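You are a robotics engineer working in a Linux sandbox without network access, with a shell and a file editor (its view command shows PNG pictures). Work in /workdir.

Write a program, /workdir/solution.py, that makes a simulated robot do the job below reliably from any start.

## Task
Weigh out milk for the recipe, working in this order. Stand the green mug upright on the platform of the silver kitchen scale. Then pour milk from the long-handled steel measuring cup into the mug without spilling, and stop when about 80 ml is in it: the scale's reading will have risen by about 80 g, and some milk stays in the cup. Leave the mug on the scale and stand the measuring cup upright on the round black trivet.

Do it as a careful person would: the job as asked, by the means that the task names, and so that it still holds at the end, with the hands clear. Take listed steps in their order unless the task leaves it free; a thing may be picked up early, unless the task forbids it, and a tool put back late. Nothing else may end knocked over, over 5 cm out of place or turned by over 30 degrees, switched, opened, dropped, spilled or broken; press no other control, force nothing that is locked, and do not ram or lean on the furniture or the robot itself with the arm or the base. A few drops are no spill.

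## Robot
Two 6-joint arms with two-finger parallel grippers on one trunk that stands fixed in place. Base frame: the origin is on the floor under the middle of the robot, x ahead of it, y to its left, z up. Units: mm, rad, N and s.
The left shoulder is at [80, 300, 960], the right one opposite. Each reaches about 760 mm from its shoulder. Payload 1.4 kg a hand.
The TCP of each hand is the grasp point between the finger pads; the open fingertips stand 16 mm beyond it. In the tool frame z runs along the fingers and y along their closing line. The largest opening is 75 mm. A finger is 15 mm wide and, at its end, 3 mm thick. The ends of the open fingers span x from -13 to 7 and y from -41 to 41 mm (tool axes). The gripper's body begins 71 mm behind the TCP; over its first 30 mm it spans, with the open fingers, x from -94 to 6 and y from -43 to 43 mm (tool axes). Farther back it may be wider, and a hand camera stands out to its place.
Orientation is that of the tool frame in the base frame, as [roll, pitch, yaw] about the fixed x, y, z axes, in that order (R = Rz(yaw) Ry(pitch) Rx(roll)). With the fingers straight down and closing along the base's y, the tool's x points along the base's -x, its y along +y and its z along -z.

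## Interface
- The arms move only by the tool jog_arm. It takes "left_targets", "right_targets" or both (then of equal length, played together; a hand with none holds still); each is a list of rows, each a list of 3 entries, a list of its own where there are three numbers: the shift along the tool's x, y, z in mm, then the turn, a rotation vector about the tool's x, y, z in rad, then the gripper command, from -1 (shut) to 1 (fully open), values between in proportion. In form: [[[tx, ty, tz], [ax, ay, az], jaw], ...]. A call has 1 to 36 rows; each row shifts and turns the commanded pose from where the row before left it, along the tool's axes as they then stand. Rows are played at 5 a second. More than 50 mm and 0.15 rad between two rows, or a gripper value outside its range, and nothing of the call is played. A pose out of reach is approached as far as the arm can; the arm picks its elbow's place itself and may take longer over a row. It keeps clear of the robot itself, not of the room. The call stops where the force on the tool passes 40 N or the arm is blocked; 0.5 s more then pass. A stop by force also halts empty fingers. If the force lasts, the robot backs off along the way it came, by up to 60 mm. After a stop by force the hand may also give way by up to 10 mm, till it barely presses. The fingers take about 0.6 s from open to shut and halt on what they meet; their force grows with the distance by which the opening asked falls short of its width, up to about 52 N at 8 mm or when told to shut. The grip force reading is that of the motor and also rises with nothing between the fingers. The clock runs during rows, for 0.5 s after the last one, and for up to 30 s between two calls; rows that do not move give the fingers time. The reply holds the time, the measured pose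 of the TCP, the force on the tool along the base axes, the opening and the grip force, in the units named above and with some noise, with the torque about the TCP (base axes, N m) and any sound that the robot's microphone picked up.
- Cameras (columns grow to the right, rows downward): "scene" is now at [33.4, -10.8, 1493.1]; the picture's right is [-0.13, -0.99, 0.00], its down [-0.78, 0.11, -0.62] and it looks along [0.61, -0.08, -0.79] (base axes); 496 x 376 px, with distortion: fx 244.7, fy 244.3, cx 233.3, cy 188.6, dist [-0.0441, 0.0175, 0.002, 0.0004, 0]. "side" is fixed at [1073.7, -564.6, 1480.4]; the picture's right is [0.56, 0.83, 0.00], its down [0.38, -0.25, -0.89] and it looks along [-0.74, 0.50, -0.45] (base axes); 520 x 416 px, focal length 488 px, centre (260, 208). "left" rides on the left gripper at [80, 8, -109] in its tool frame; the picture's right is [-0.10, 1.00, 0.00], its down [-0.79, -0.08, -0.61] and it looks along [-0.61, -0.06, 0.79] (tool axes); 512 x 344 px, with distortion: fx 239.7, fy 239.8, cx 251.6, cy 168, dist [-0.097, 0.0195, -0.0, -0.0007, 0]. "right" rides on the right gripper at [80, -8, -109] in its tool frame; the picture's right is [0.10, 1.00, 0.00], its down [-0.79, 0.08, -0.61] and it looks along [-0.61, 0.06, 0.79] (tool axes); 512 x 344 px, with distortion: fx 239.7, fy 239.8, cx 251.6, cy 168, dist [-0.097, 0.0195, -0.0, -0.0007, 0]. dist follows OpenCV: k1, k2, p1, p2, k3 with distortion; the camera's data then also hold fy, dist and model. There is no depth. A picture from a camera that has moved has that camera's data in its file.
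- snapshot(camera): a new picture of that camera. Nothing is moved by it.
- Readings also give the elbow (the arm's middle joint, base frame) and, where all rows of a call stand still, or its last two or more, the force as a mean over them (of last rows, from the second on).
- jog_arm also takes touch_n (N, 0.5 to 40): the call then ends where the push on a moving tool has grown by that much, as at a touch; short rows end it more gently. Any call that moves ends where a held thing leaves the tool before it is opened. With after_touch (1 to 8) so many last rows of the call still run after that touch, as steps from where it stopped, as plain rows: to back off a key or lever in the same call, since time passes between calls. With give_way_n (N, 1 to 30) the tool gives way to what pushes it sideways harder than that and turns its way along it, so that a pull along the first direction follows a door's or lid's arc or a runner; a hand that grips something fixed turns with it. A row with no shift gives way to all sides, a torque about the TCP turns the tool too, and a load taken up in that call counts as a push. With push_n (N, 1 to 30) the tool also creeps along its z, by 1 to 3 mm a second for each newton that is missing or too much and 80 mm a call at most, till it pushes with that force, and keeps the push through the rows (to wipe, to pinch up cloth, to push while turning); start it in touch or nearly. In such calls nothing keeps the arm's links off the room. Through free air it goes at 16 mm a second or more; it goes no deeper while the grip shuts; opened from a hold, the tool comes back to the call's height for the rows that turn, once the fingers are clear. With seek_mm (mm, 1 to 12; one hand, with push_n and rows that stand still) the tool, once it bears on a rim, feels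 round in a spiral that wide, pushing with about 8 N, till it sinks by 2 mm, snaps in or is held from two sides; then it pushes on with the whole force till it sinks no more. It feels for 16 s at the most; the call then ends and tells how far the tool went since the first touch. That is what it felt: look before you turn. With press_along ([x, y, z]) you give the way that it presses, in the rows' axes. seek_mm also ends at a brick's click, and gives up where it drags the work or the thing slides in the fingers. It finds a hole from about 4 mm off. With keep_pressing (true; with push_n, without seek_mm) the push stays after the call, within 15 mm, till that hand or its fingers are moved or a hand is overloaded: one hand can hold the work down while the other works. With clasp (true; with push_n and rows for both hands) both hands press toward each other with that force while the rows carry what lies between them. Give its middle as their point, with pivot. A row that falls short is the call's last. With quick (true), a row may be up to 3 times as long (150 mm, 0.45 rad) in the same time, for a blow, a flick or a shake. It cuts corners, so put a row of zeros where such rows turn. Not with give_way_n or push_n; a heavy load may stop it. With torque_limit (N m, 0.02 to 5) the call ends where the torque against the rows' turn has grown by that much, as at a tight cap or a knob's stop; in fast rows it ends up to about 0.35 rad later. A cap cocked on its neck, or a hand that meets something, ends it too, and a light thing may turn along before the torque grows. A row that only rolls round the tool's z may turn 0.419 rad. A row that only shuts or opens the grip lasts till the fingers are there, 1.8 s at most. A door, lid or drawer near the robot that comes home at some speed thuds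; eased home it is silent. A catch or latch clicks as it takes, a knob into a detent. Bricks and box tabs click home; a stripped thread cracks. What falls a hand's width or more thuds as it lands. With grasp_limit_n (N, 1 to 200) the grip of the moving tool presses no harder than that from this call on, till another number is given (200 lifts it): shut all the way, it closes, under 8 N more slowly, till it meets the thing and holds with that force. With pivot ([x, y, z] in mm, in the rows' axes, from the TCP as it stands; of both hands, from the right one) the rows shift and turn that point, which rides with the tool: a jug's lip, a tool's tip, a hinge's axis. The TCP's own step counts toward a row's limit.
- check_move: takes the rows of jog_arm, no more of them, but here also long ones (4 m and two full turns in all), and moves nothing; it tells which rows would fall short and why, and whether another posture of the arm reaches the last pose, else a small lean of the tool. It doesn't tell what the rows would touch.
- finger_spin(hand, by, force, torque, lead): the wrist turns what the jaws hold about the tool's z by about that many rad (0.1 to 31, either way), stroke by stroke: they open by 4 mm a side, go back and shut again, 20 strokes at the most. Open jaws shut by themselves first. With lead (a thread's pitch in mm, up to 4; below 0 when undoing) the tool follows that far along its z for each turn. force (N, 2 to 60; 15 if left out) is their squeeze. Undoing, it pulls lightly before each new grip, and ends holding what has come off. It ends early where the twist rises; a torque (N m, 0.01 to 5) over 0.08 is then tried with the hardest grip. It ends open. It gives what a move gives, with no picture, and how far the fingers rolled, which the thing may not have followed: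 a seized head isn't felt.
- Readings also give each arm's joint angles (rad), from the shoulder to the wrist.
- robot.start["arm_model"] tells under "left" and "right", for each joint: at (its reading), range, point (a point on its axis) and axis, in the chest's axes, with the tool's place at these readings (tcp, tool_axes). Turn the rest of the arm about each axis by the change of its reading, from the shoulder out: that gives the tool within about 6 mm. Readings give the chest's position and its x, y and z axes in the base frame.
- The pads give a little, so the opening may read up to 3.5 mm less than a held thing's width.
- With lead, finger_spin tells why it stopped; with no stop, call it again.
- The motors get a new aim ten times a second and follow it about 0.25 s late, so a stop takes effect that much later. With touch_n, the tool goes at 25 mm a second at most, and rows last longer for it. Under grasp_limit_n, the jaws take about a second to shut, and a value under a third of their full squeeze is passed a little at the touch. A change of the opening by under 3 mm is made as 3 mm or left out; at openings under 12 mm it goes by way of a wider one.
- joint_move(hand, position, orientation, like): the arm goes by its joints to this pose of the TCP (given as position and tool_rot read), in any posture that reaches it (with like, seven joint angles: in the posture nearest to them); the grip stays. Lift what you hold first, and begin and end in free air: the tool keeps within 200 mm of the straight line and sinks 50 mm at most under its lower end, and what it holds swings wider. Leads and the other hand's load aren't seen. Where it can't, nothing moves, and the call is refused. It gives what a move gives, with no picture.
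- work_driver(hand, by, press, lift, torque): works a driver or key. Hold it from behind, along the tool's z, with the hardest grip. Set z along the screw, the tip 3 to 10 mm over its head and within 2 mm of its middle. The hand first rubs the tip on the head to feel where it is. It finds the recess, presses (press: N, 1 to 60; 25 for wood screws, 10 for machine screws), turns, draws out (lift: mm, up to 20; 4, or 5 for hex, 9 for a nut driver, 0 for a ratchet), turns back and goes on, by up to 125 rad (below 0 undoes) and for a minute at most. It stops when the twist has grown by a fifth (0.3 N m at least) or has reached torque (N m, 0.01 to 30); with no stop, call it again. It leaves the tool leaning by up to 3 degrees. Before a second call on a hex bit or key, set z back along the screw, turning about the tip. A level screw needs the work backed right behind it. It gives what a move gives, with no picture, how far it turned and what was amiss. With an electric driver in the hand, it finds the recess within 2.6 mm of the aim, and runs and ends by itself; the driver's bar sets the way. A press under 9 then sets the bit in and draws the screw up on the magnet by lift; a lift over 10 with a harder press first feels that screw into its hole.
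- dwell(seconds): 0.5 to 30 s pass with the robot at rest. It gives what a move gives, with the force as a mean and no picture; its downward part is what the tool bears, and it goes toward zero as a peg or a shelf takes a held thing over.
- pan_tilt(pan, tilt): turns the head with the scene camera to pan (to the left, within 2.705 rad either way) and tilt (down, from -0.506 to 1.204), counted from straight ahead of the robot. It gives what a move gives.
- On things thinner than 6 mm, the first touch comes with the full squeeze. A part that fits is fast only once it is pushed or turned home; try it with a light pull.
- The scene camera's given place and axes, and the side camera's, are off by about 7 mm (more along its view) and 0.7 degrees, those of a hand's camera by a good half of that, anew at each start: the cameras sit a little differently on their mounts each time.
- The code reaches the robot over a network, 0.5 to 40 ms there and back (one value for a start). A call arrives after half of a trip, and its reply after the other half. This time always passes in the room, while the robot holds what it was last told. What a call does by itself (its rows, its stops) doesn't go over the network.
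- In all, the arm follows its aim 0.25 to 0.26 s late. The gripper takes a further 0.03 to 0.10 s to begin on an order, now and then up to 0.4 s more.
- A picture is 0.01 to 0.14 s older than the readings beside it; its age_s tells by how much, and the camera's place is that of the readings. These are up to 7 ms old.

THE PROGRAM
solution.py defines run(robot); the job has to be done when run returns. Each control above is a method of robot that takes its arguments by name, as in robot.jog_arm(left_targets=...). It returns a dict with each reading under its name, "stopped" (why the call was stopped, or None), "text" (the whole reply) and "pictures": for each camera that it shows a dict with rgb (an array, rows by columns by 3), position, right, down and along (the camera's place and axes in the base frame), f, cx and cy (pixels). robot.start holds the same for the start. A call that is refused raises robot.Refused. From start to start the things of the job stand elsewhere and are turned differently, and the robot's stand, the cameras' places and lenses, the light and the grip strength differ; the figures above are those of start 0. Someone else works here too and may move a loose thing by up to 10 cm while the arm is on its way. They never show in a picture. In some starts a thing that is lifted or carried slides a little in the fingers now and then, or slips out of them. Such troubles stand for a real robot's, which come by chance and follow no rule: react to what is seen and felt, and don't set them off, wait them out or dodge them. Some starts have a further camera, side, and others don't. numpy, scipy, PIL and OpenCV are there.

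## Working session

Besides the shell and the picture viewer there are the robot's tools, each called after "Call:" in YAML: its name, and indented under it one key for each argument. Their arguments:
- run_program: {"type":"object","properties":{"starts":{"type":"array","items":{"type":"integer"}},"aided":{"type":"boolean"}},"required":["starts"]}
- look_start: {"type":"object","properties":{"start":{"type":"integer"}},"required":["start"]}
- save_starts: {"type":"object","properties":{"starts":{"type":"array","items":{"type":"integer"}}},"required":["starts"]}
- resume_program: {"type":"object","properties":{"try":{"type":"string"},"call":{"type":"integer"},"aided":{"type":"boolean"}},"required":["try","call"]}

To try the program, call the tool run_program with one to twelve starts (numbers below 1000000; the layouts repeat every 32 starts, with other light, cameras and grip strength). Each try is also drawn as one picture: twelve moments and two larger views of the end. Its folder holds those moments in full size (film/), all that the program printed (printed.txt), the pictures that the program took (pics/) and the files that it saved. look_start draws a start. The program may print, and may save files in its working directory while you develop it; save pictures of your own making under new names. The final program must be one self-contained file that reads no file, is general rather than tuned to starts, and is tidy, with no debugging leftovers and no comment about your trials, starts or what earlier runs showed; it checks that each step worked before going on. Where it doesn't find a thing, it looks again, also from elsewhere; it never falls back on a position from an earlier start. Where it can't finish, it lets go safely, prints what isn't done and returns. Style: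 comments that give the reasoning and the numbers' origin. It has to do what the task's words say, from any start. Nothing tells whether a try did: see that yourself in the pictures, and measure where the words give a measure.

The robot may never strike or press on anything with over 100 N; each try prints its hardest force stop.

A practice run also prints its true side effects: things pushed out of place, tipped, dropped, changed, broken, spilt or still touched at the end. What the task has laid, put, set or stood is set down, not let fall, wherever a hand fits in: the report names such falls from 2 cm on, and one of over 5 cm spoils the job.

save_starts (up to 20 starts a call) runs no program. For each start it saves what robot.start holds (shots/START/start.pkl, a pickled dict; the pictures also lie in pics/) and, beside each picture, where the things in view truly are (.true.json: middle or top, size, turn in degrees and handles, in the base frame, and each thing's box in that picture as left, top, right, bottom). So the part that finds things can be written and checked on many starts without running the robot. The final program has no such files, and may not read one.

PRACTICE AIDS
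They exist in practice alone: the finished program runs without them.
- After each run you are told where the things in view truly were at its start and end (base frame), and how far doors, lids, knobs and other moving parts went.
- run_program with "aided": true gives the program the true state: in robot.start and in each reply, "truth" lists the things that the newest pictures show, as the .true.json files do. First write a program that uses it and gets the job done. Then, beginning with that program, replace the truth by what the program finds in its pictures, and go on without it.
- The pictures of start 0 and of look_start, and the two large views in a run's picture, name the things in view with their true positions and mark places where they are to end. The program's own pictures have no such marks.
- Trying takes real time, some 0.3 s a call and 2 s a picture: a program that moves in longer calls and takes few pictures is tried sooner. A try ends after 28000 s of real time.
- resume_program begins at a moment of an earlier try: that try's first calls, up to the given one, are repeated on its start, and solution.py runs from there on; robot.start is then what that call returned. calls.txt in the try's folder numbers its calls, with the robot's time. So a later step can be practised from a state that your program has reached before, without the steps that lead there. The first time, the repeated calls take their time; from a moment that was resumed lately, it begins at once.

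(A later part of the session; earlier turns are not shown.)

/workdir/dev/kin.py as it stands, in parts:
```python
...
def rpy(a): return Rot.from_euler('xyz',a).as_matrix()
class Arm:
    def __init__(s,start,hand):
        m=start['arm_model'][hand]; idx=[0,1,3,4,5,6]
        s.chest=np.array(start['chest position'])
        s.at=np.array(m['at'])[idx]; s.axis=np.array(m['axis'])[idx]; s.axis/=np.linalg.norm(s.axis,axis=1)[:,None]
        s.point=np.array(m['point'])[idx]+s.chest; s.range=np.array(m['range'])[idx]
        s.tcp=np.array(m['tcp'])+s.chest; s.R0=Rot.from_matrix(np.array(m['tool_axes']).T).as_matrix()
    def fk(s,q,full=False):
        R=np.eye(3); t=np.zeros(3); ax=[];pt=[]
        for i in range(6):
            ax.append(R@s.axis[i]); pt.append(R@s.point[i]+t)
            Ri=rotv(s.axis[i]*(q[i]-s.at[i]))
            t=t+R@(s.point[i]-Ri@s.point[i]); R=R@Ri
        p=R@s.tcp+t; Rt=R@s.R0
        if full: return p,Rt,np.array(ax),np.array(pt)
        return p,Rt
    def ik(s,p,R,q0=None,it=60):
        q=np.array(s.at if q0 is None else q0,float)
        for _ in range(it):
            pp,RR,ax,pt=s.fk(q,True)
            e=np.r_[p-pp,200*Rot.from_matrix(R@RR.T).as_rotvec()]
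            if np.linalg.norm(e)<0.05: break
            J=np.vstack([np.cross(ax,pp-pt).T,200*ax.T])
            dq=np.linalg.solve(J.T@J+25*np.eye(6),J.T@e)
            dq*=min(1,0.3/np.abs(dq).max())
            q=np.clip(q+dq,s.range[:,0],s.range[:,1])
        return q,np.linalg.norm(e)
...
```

```bash
cd /workdir; cat > dev/base.py <<'E'
import numpy as np, pickle, cv2
from scipy.spatial.transform import Rotation as Rot
np.set_printoptions(precision=2,suppress=True,linewidth=200)
def rotv(v): return Rot.from_rotvec(v).as_matrix()
def rpy(a): return Rot.from_euler('xyz',a).as_matrix()
def eul(R): return [float(a) for a in Rot.from_matrix(R).as_euler('xyz')]
def tool(yaw,tilt,roll):
    R0=np.diag([-1.,1,-1])
    return rotv([0,0,np.radians(yaw)])@rotv([0,-np.radians(tilt),0])@R0@rotv([0,0,np.radians(roll)])
def pose(r,h): return np.array(r[h+'_position']),rpy(r[h+'_tool_rot'])
def rows_to(p0,R0,p1,R1,jaw,mm=25,rad=0.08):
    w=Rot.from_matrix(R0.T@R1).as_rotvec()
    n=int(max(1,np.ceil(np.linalg.norm(p1-p0)/mm),np.ceil(np.linalg.norm(w)/rad)))
    out=[];R=R0
    for i in range(n):
        out.append([(R.T@(p1-p0)/n).tolist(),(w/n).tolist(),jaw]); R=R@rotv(w/n)
    return out
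LOG=[]
def keep(tag,r):
    LOG.append((tag,r)); return r
def dump():
    pickle.dump(LOG,open('log.pkl','wb'))
def go(robot,r,h,p,R,jaw,**kw):
    p0,R0=pose(r,h); rows=rows_to(p0,R0,np.array(p,float),R,jaw,kw.pop('mm',25),kw.pop('rad',0.08))
    while rows:
        r=robot.jog_arm(**{h+'_targets':rows[:36]},**kw); rows=rows[36:]
    p1,R1=pose(r,h)
    print('go',h,np.array(p),'err',p1-p,np.degrees(Rot.from_matrix(R1@R.T).as_rotvec()),r['stopped'],'F',r[h+'_ft_force'],'t',r['clock'],list(r['pictures']))
    return r
E
cat dev/base.py > solution.py; cat >> solution.py <<'E'
def run(robot):
    r=keep('start',robot.start)
    T={t['name']:t for t in r['truth']} if isinstance(r['truth'],list) else r['truth']
    print(r['truth'])
    z=[[0,0,0],[0,0,0],1]
    r=go(robot,r,'left',[330,280,1120],tool(0,0,0),1)
    print(r['text'])
    for i in range(3):
        r=robot.jog_arm(left_targets=[z]); print(r['left_position'],r['left_tool_rot'])
    r=go(robot,r,'right',[330,-330,1150],tool(0,0,0),1)
    r=go(robot,r,'left',[560,110,1090],tool(0,90,90),1)
    for i in range(3):
        r=robot.jog_arm(left_targets=[z]); print(r['left_position'],r['left_tool_rot'])
    for c in ('left','scene','side'): keep('a',robot.snapshot(camera=c))
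    r=go(robot,r,'right',[520,-80,1070],tool(70,50,0),1)
    for c in ('left','right'): keep('b',robot.snapshot(camera=c))
    r=robot.jog_arm(left_targets=[[[0,0,0],[0,0,0],-1]])
    for c in ('left','right'): keep('c',robot.snapshot(camera=c))
    r=go(robot,r,'right',[450,-250,1100],tool(0,0,0),1)
    r=go(robot,r,'left',[560,110,1090],tool(0,0,0),1)
    r=go(robot,r,'left',[480,110,1020],tool(0,0,0),1)
    keep('d',robot.snapshot(camera='left'))
    r=go(robot,r,'left',[620,60,1030],tool(0,60,90),1)
    keep('e',robot.snapshot(camera='left'))
    r=go(robot,r,'left',[610,60,990],tool(0,70,90),1)
    keep('f',robot.snapshot(camera='left'))
    r=go(robot,r,'left',[500,160,1100],tool(0,70,90),1)
    r=go(robot,r,'right',[470,-120,1020],tool(0,0,0),1)
    keep('g',robot.snapshot(camera='right'))
    r=go(robot,r,'right',[450,-120,1000],tool(0,-20,0),1)
    keep('h',robot.snapshot(camera='right'))
    dump()
E
```

```text
(no output)
```

Call:
run_program:
  starts: [7]
  aided: true

```text
start 7: the program ran to its end; ended at 32 s after 31 calls; force stops 0; side effects: none; picture: runs/003_start7/film.png
truly, at the start (base frame, mm): mug middle [565.0, -266.0, 947.0], turned 16.0 degrees; kitchen scale pan top [588.0, -50.0, 918.0], turned -90.0 degrees; measuring cup middle [659.0, 73.0, 926.0], turned -90.0 degrees; trivet top [436.0, 242.0, 918.0], turned 163.0 degrees; trivet middle [436.0, 242.0, 909.0], turned 163.0 degrees; crumb tub middle [722.0, 375.0, 926.0], turned -73.0 degrees
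truly, at the end (base frame, mm): mug middle [565.0, -266.0, 947.0], turned 16.0 degrees; kitchen scale pan top [588.0, -50.0, 918.0], turned -90.0 degrees; measuring cup middle [659.0, 73.0, 926.0], turned -90.0 degrees; trivet top [436.0, 242.0, 918.0], turned 163.0 degrees; kitchen scale tare button middle [484.0, -105.0, 919.0], slid to -0.0 (shut 0.0, open 2.0); kitchen scale middle [570.0, -50.0, 909.0], turned -90.0 degrees; trivet middle [436.0, 242.0, 909.0], turned 163.0 degrees; top right drawer unit drawer middle [559.0, -200.0, 781.0], slid to 0.0 (shut 0.0, open 475.0); herb jar lid middle [834.0, 243.0, 1028.0], turned 11.0 degrees; crumb tub middle [722.0, 375.0, 926.0], turned -73.0 degrees; herb jar middle [834.0, 243.0, 967.0], turned 11.0 degrees; second right drawer unit drawer middle [559.0, -200.0, 637.0], slid to 0.0 (shut 0.0, open 475.0); topping canister lid middle [927.0, 279.0, 1011.0], turned -70.0 degrees
truly, parts that move: kitchen scale tare button slides from 0 (shut) to 2 (open) mm: -0 at the start, -0 to -0 on the way, -0 at the end; top right drawer unit drawer slides from 0 (shut) to 475 (open) mm: 0 at the start, 0 to 0 on the way, 0 at the end; second right drawer unit drawer slides from 0 (shut) to 475 (open) mm: 0 at the start, 0 to 0 on the way, 0 at the end
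': 0, 'foot_top_z': [900.0, 952.0]}]
go left [ 330  280 1120] err [-24.1  19.  -86.4] [ 0.38 -0.12 -0.72] None F [-2.0, 0.3, -1.9] t 0.8 []
clock: 0.8
left_position: [305.9, 299.0, 1033.6]
left_tool_rot: [3.135, 0.002, 3.129]
left_ft_force: [-2.0, 0.3, -1.9]
left_wrist_torque: [-0.02, -0.03, -0.01]
left_finger_gap: 75.0
left_grip_force: 0.2
left_joint angles: [0.009, 0.084, 0.0, 1.524, 1.531, 1.578, -0.003]
left_elbow: [102.1, 300.0, 1223.2]
left hand out of reach, approached as far as the arm can: row 1 (row 1: joint 4 at its end (1 is at the shoulder); short by 21.0 mm and 0.0 rad)
right_position: [236.6, -462.8, 1034.3]
right_tool_rot: [-3.135, -0.002, 3.133]
right_ft_force: [-0.4, 0.0, 0.5]
right_wrist_torque: [-0.02, 0.01, -0.02]
right_finger_gap: 75.0
right_grip_force: 0.1
right_joint angles: [-0.632, 0.024, 0.0, 1.585, 1.529, 1.578, -0.623]
right_elbow: [81.0, -316.1, 1224.1]
left joints allow a turn about the tool's z of: [2.094, -2.094]
chest position: [-0.1, -0.0, 960.1]
chest axes: [[1.0, 0.0, 0.0], [0.0, 1.0, 0.0], [0.0, 0.0, 1.0]]
head pan, tilt: [-0.073, 0.784]
[306.0, 299.1, 1033.6] [3.135, 0.003, 3.129]
[306.0, 299.1, 1033.6] [3.135, 0.003, 3.129]
[306.0, 299.1, 1033.6] [3.135, 0.003, 3.129]
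go right [ 330 -330 1150] err [ -91.8 -130.5 -115.6] [-0.38  0.12 -0.38] None F [-1.4, 0.5, -1.0] t 3.7 []
go left [ 560  110 1090] err [-1.5 -0.1  4.8] [-0.51 -0.33  0.3 ] None F [-3.9, 1.6, 1.3] t 9.6 []
[558.4, 110.0, 1094.8] [1.565, 0.009, 1.576]
[558.4, 110.0, 1094.8] [1.565, 0.009, 1.576]
[558.5, 110.1, 1094.8] [1.565, 0.009, 1.576]
go right [ 520  -80 1070] err [-2.  -3.1  0.8] [-0.54  0.46 -0.92] None F [-6.7, -2.1, -3.4] t 16.3 []
go right [ 450 -250 1100] err [ 42.5 106.  -16.8] [ 18.56 -27.26  40.34] None F [-5.7, -1.4, -3.1] t 19.8 []
go left [ 560  110 1090] err [ 2.  -1.1  4.2] [ 40.55 -40.92 -40.05] None F [-4.9, 1.9, -0.9] t 22.7 []
go left [ 480  110 1020] err [80.5 -0.8 65.6] [ 40.48 -39.61 -40.13] None F [-2.1, 1.8, -1.8] t 23.5 []
go left [ 620   60 1030] err [-0.4 -1.6  0.2] [-0.29  0.21  0.3 ] None F [8.5, -7.8, 1.9] t 25.9 []
go left [610  60 990] err [ 2.8  2.3 -4.2] [-0.29  0.58  0.07] None F [4.0, -2.6, 1.2] t 27.0 []
go left [ 500  160 1100] err [-1.2 -1.6  3.7] [-0.   -0.57 -0.22] None F [4.2, -2.7, 1.5] t 29.3 []
go right [ 470 -120 1020] err [ 17.  -21.9  43.8] [ 14.59 -22.47  31.39] None F [-6.8, -2.4, -5.1] t 30.6 []
go right [ 450 -120 1000] err [ 35.7 -21.9  63.9] [ 19.74 -41.56  28.36] None F [3.3, 1.2, 2.2] t 31.5 []
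```

```bash
cd /workdir; ls -R runs/003_start7 | head -60; cat runs/003_start7/calls.txt | cut -c1-200 | head -40; head -c 3000 runs/003_start7/printed.txt
```

```text
runs/003_start7:
calls.txt
film
film.png
log.pkl
pics
printed.txt
solution.py

runs/003_start7/film:
00_0s.png
01_10s.png
02_10s.png
03_12s.png
04_12s.png
05_17s.png
06_17s.png
07_23s.png
08_23s.png
09_29s.png
10_29s.png
11_32s.png

runs/003_start7/pics:
000_left.json
000_left.png
000_right.json
000_right.png
000_scene.json
000_scene.png
000_side.json
000_side.png
011_left.json
011_left.png
012_scene.json
012_scene.png
013_side.json
013_side.png
015_left.json
015_left.png
016_right.json
016_right.png
019_left.json
019_left.png
020_right.json
020_right.png
025_left.json
025_left.png
027_left.json
027_left.png
029_left.json
029_left.png
033_right.json
033_right.png
035_right.json
035_right.png
1 0.8 s jog_arm
2 1.5 s jog_arm
3 2.2 s jog_arm
4 3.0 s jog_arm
5 3.7 s jog_arm
6 9.6 s jog_arm
7 10.4 s jog_arm
8 11.1 s jog_arm
9 11.8 s jog_arm
10 11.9 s snapshot
11 11.9 s snapshot
12 11.9 s snapshot
13 16.3 s jog_arm
14 16.3 s snapshot
15 16.3 s snapshot
16 17.5 s jog_arm
17 17.5 s snapshot
18 17.6 s snapshot
19 19.8 s jog_arm
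20 22.7 s jog_arm
21 23.5 s jog_arm
22 23.5 s snapshot
23 25.9 s jog_arm
24 25.9 s snapshot
25 27.0 s jog_arm
26 27.1 s snapshot
27 29.3 s jog_arm
28 30.6 s jog_arm
29 30.7 s snapshot
30 31.5 s jog_arm
31 31.5 s snapshot
[{'name': 'mug', 'centre': [565.0, -266.0, 947.0], 'size': [116.0, 78.0, 95.0], 'yaw': 16.0, 'tilt': 0, 'foot_top_z': [900.0, 995.0], 'handles': [[617.0, -252.0, 955.0]]}, {'name': 'kitchen scale pan', 'top': [588.0, -50.0, 918.0], 'size': [146.0, 140.0], 'yaw': -90.0}, {'name': 'measuring cup', 'centre': [659.0, 73.0, 926.0], 'size': [165.0, 78.0, 52.0], 'yaw': -90.0, 'tilt': 0, 'foot_top_z': [900.0, 952.0], 'handles': [[659.0, 24.0, 950.0]]}, {'name': 'trivet', 'top': [436.0, 242.0, 918.0], 'size': [122.0, 122.0], 'yaw': 163.0}, {'name': 'trivet', 'centre': [436.0, 242.0, 909.0], 'size': [180.0, 180.0, 18.0], 'yaw': 163.0, 'tilt': 0, 'foot_top_z': [900.0, 918.0]}, {'name': 'crumb tub', 'centre': [722.0, 375.0, 926.0], 'size': [202.0, 216.0, 52.0], 'yaw': -73.0, 'tilt': 0, 'foot_top_z': [900.0, 952.0]}]
go left [ 330  280 1120] err [-24.1  19.  -86.4] [ 0.38 -0.12 -0.72] None F [-2.0, 0.3, -1.9] t 0.8 []
clock: 0.8
left_position: [305.9, 299.0, 1033.6]
left_tool_rot: [3.135, 0.002, 3.129]
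left_ft_force: [-2.0, 0.3, -1.9]
left_wrist_torque: [-0.02, -0.03, -0.01]
left_finger_gap: 75.0
left_grip_force: 0.2
left_joint angles: [0.009, 0.084, 0.0, 1.524, 1.531, 1.578, -0.003]
left_elbow: [102.1, 300.0, 1223.2]
left hand out of reach, approached as far as the arm can: row 1 (row 1: joint 4 at its end (1 is at the shoulder); short by 21.0 mm and 0.0 rad)
right_position: [236.6, -462.8, 1034.3]
right_tool_rot: [-3.135, -0.002, 3.133]
right_ft_force: [-0.4, 0.0, 0.5]
right_wrist_torque: [-0.02, 0.01, -0.02]
right_finger_gap: 75.0
right_grip_force: 0.1
right_joint angles: [-0.632, 0.024, 0.0, 1.585, 1.529, 1.578, -0.623]
right_elbow: [81.0, -316.1, 1224.1]
left joints allow a turn about the tool's z of: [2.094, -2.094]
chest position: [-0.1, -0.0, 960.1]
chest axes: [[1.0, 0.0, 0.0], [0.0, 1.0, 0.0], [0.0, 0.0, 1.0]]
head pan, tilt: [-0.073, 0.784]
[306.0, 299.1, 1033.6] [3.135, 0.003, 3.129]
[306.0, 299.1, 1033.6] [3.135, 0.003, 3.129]
[306.0, 299.1, 1033.6] [3.135, 0.003, 3.129]
go right [ 330 -330 1150] err [ -91.8 -130.5 -115.6] [-0.38  0.12 -0.38] None F [-1.4, 0.5, -1.0] t 3.7 []
go left [ 560  110 1090] err [-1.5 -0.1  4.8] [-0.51 -0.33  0.3 ] None F [-3.9, 1.6, 1.3] t 9.6 []
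[558.4, 110.0, 1094.8] [1.565, 0.009, 1.576]
[558.4, 110.0, 1094.8] [1.565, 0.009, 1.576]
[558.5, 110.1, 1094.8] [1.565, 0.009, 1.576]
go right [ 520  -80 1070] err [-2.  -3.1  0.8] [-0.54  0.46 -0.92] None F [-6.7, -2.1, -3.4] t 16.3 []
go right [ 450 -250 1100] err [ 42.5 106.  -16.8] [ 18.56 -27.26  40.34] None F [-5.7, -1.4, -3.1] t 19.8 []
go left [ 560  110 1090] err [ 2.  -1.1  4.2] [ 40.55 -40.92 -40.05] None F [-4.9, 1.9, -0.9] t 22.7 []
go left [ 480  110 1020] err [80.5 -0.8 65.6] [ 40.48 -39.61 -40.13] None F [-2.1, 1.8, -1.8] t 23.5 []
go left [ 620   60 1030] err [-0.4 -1.6  0.2] [-0.29  0.21  0.3 ] None F [8.5, -7.8, 1.9] t 25.9 []
go left [610  60 990] err [ 2.8  2.3 -4.2] [-0.29  0.58  0.07] None F [4.0, -2.6, 1.2] t 27.0 []
go left [ 500  160 1100] err [-1.2 -
```

View /workdir/runs/003_start7/film.png

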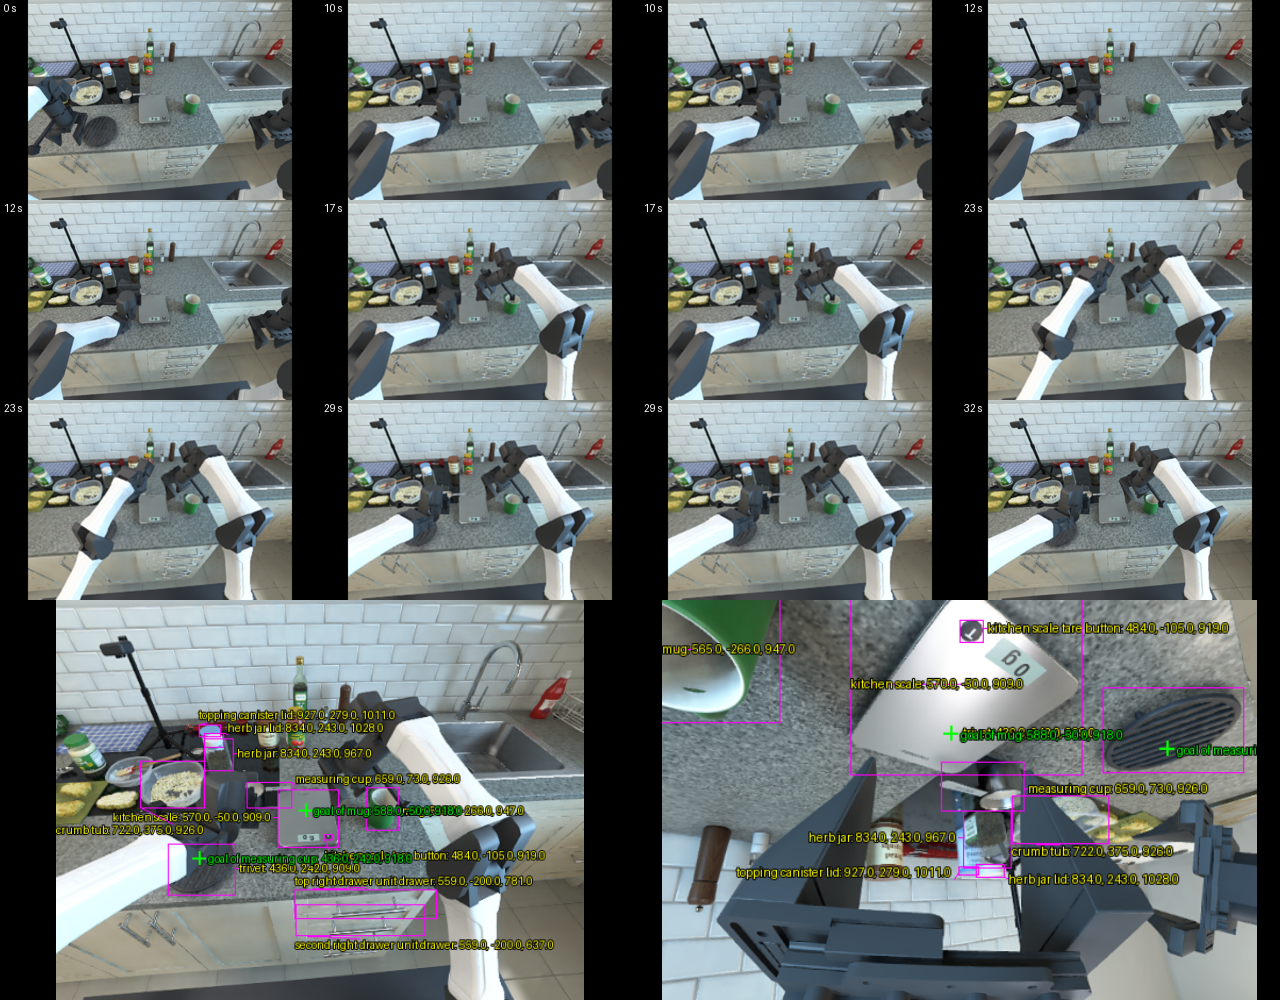

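```bash
cd /workdir; cat > dev/tile.py <<'E'
import sys, cv2, numpy as np, os
out=sys.argv[1]; sc=float(sys.argv[2]); nc=int(sys.argv[3]); ims=[]
for f in sys.argv[4:]:
    im=cv2.imread(f); im=cv2.resize(im,None,fx=sc,fy=sc,interpolation=cv2.INTER_CUBIC if sc>1 else cv2.INTER_AREA)
    cv2.putText(im,os.path.basename(f)[:-4],(5,16),0,0.5,(0,0,255),1); ims.append(im)
H=max(i.shape[0] for i in ims);W=max(i.shape[1] for i in ims)
ims=[np.pad(i,((0,H-i.shape[0]),(0,W-i.shape[1]),(0,0))) for i in ims]
while len(ims)%nc: ims.append(np.zeros_like(ims[0]))
cv2.imwrite(out,np.vstack([np.hstack(ims[k:k+nc]) for k in range(0,len(ims),nc)]))
E
P=runs/003_start7/pics; python3 dev/tile.py dev/a.png 1.6 2 $P/011_left.png $P/013_side.png $P/016_right.png $P/020_right.png $P/027_left.png $P/029_left.png
```

```text
(no output)
```

View /workdir/dev/a.png

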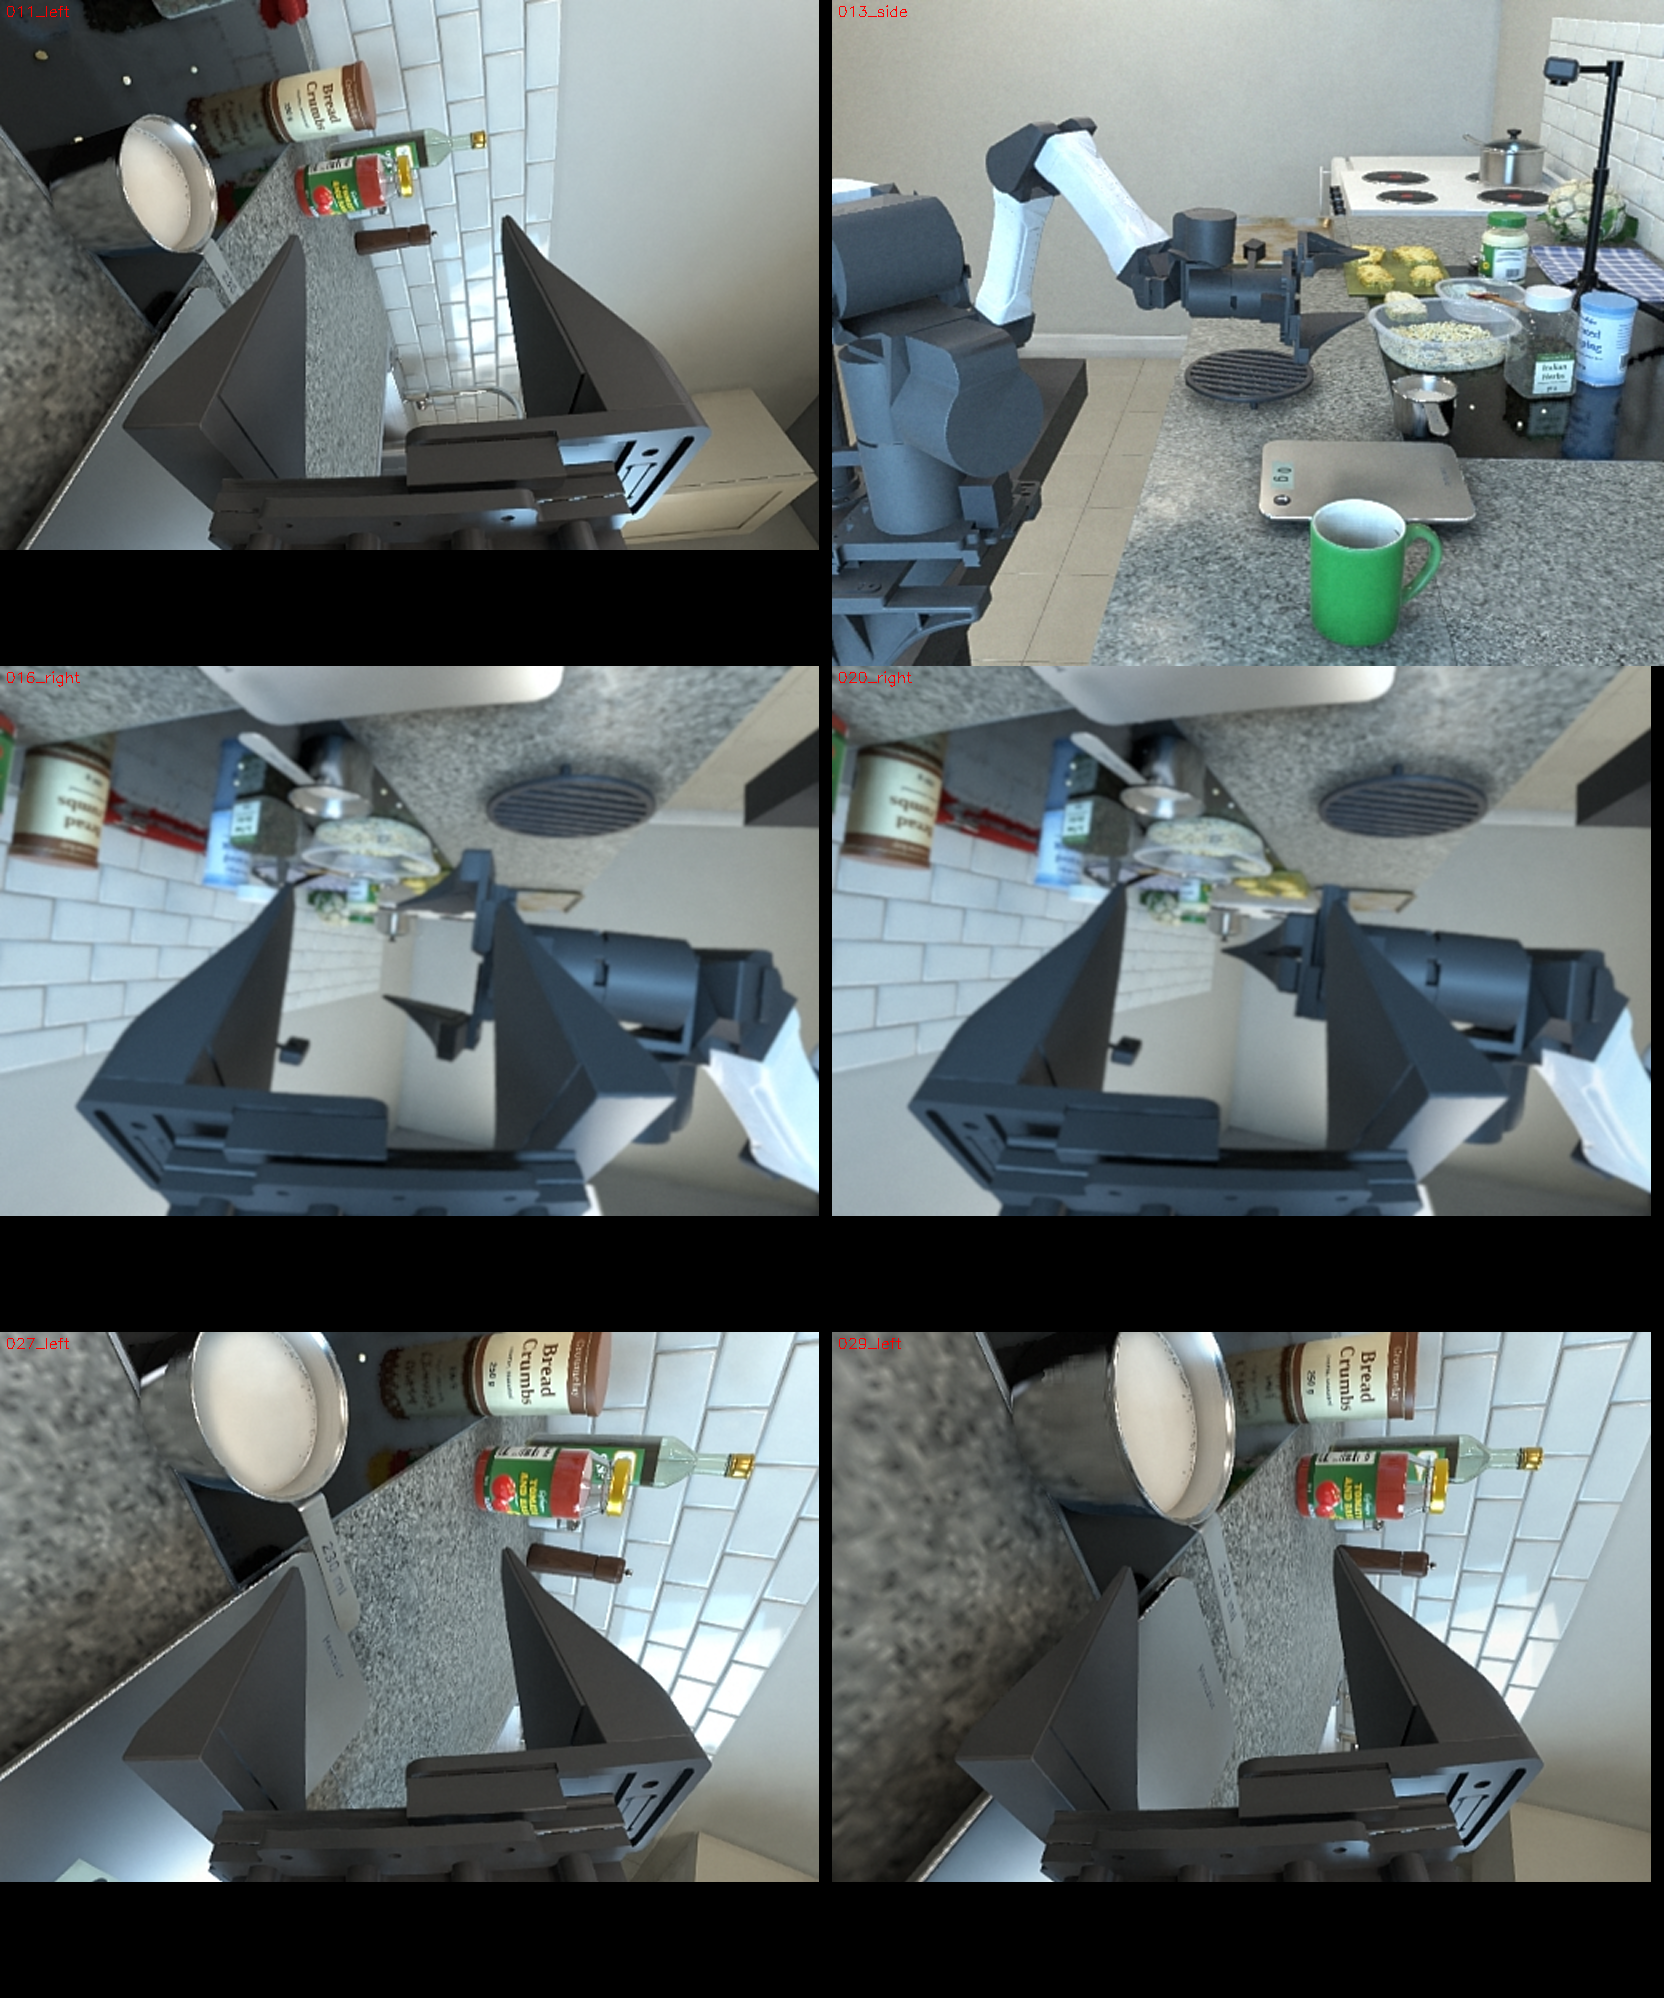

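```bash
cd /workdir; python3 - <<'E'
src=open('dev/kin.py').read()
arm=src[src.index('class Arm'):src.index('def tool')]
open('dev/base.py','a').write(arm+'''
def joints(r,h): return np.array(r[h+'_joint angles'])[[0,1,3,4,5,6]]
def goj(robot,r,A,h,p,R,jaw,**kw):
    q0=joints(r,h); q1,e=A.ik(np.array(p,float),R,q0)
    if e>1: print('IK FAIL',h,p,e,q1); return r
    pa,Ra=pose(r,h); pb,Rb=A.fk(q1)
    n=int(np.ceil(max(np.linalg.norm(pb-pa)/25,np.abs(q1-q0).max()/0.07,Rot.from_matrix(Ra.T@Rb).magnitude()/0.08,1)))
    rows=[]
    for i in range(1,n+1):
        pn,Rn=A.fk(q0+(q1-q0)*i/n)
        rows+=rows_to(pa,Ra,pn,Rn,jaw,45,0.14); pa,Ra=pn,Rn
    while rows:
        r=robot.jog_arm(**{h+'_targets':rows[:36]},**kw); rows=rows[36:]
    p1,R1=pose(r,h)
    print('goj',h,np.array(p),'err',p1-p,np.degrees(Rot.from_matrix(R1@R.T).as_rotvec()),r['stopped'],'F',r[h+'_ft_force'],'t',r['clock'],'fk',A.fk(joints(r,h))[0]-p1)
    return r
''')
E
cat > dev/t1.py <<'E'
exec(open('dev/base.py').read())
s=pickle.load(open('shots/7/start.pkl','rb'))
L=Arm(s,'left');Rr=Arm(s,'right')
for A,ps in ((Rr,[((470,-150,1040),(30,15,0)),((450,-90,1000),(30,0,0)),((520,-150,1100),(30,40,0)),((500,-100,1100),(60,25,0)),((520,-150,1060),(20,35,-90)),((520,-150,1060),(20,35,90)),((450,-150,1100),(40,60,-90))]),
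             (L,[((480,20,1040),(-30,15,0)),((560,20,1060),(-30,40,-90)),((560,50,1060),(-10,50,-90)),((590,40,1020),(-10,65,-90)),((600,40,990),(-10,75,-90)),((560,40,1100),(-30,50,-118))])):
    for p,o in ps:
        print(p,o,*A.ik(np.array(p,float),tool(*o)))
E
python3 dev/t1.py
```

```text
(470, -150, 1040) (30, 15, 0) [ 0.35  0.77  0.47  1.54  1.53 -0.17] 33.74511090613762
(450, -90, 1000) (30, 0, 0) [ 0.5   1.09  0.03  1.54  1.57 -0.03] 95.61364239268342
(520, -150, 1100) (30, 40, 0) [ 0.28  0.49  0.83  1.14  1.41 -0.19] 0.004847802809764786
(500, -100, 1100) (60, 25, 0) [ 0.39  0.76  0.33  1.43  1.31 -0.61] 67.55422291837819
(520, -150, 1060) (20, 35, -90) [ 0.42  0.3   1.33  0.9   1.61 -1.51] 0.009162167298209008
(520, -150, 1060) (20, 35, 90) [0.19 0.32 1.31 0.91 1.48 1.44] 0.00024352699803962302
(450, -150, 1100) (40, 60, -90) [ 0.35 -0.26  2.04  0.34  1.27 -1.75] 0.00011419809200594927
(480, 20, 1040) (-30, 15, 0) [0.59 0.85 0.45 1.4  1.59 0.06] 42.39731810956897
(560, 20, 1060) (-30, 40, -90) [0.41 0.65 0.86 0.94 1.5  1.49] 0.004478971152020512
(560, 50, 1060) (-10, 50, -90) [0.45 0.37 1.4  0.52 1.78 1.75] 0.001013502146753415
(590, 40, 1020) (-10, 65, -90) [ 0.46  0.42  1.71 -0.11  1.82  1.69] 0.03020321419859289
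(600, 40, 990) (-10, 75, -90) [ 0.45  0.51  1.87 -0.54  1.84  1.64] 0.03869258993638286
(560, 40, 1100) (-30, 50, -118) [0.37 0.39 1.28 0.6  1.46 1.96] 0.0002460801137971346
```

```bash
cd /workdir; cat dev/base.py > solution.py; cat >> solution.py <<'E'
def run(robot):
    r=keep('start',robot.start)
    T={t['name']:t for t in r['truth']}
    S=np.array(T['kitchen scale pan']['top'])*[1,1,0]
    L=Arm(r,'left');Rr=Arm(r,'right')
    def look(tag,c):
        x=robot.snapshot(camera=c); keep(tag,x)
    r=goj(robot,r,Rr,'right',[300,-400,1150],tool(0,40,0),1)
    for i in range(8):
        r=robot.jog_arm(right_targets=[[[0,0,1],[0,0,0.005],1]]); print(r['right_position'],r['right_joint angles'])
    for i in range(8):
        r=robot.jog_arm(right_targets=[[[0,0,-1],[0,0,-0.005],1]]); print(r['right_position'],r['right_joint angles'])
    for p,o in [((-100,-100,1120),(25,45,0)),((-100,-50,1080),(25,45,-90)),((-60,-30,1060),(25,45,-90)),((-60,-30,1060),(25,45,90)),((-80,-40,1110),(60,50,-90))]:
        r=goj(robot,r,Rr,'right',S+p,tool(*o),1); look('R','right')
    r=goj(robot,r,Rr,'right',[300,-400,1150],tool(0,40,0),1)
    r=goj(robot,r,L,'left',[330,300,1150],tool(0,40,0),1)
    for p,o in [((-100,100,1120),(-25,45,0)),((-60,60,1080),(-25,45,-90)),((-20,80,1060),(-15,55,-90)),((10,90,1020),(-10,68,-90)),((30,90,990),(-10,78,-90)),((-50,60,1100),(-75,80,-90))]:
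        r=goj(robot,r,L,'left',S+p,tool(*o),-0.2); look('L','left')
    # the left gripper seen by the right camera
    r=goj(robot,r,L,'left',[480,0,1150],tool(-60,90,-90),-0.3)
    r=goj(robot,r,Rr,'right',[330,-150,1150],tool(10,90,90),1); look('G','right'); look('G','scene')
    r=goj(robot,r,L,'left',[480,0,1150],tool(-60,90,0),-0.3); look('G','right'); look('G','scene')
    dump()
E
```

```text
(no output)
```

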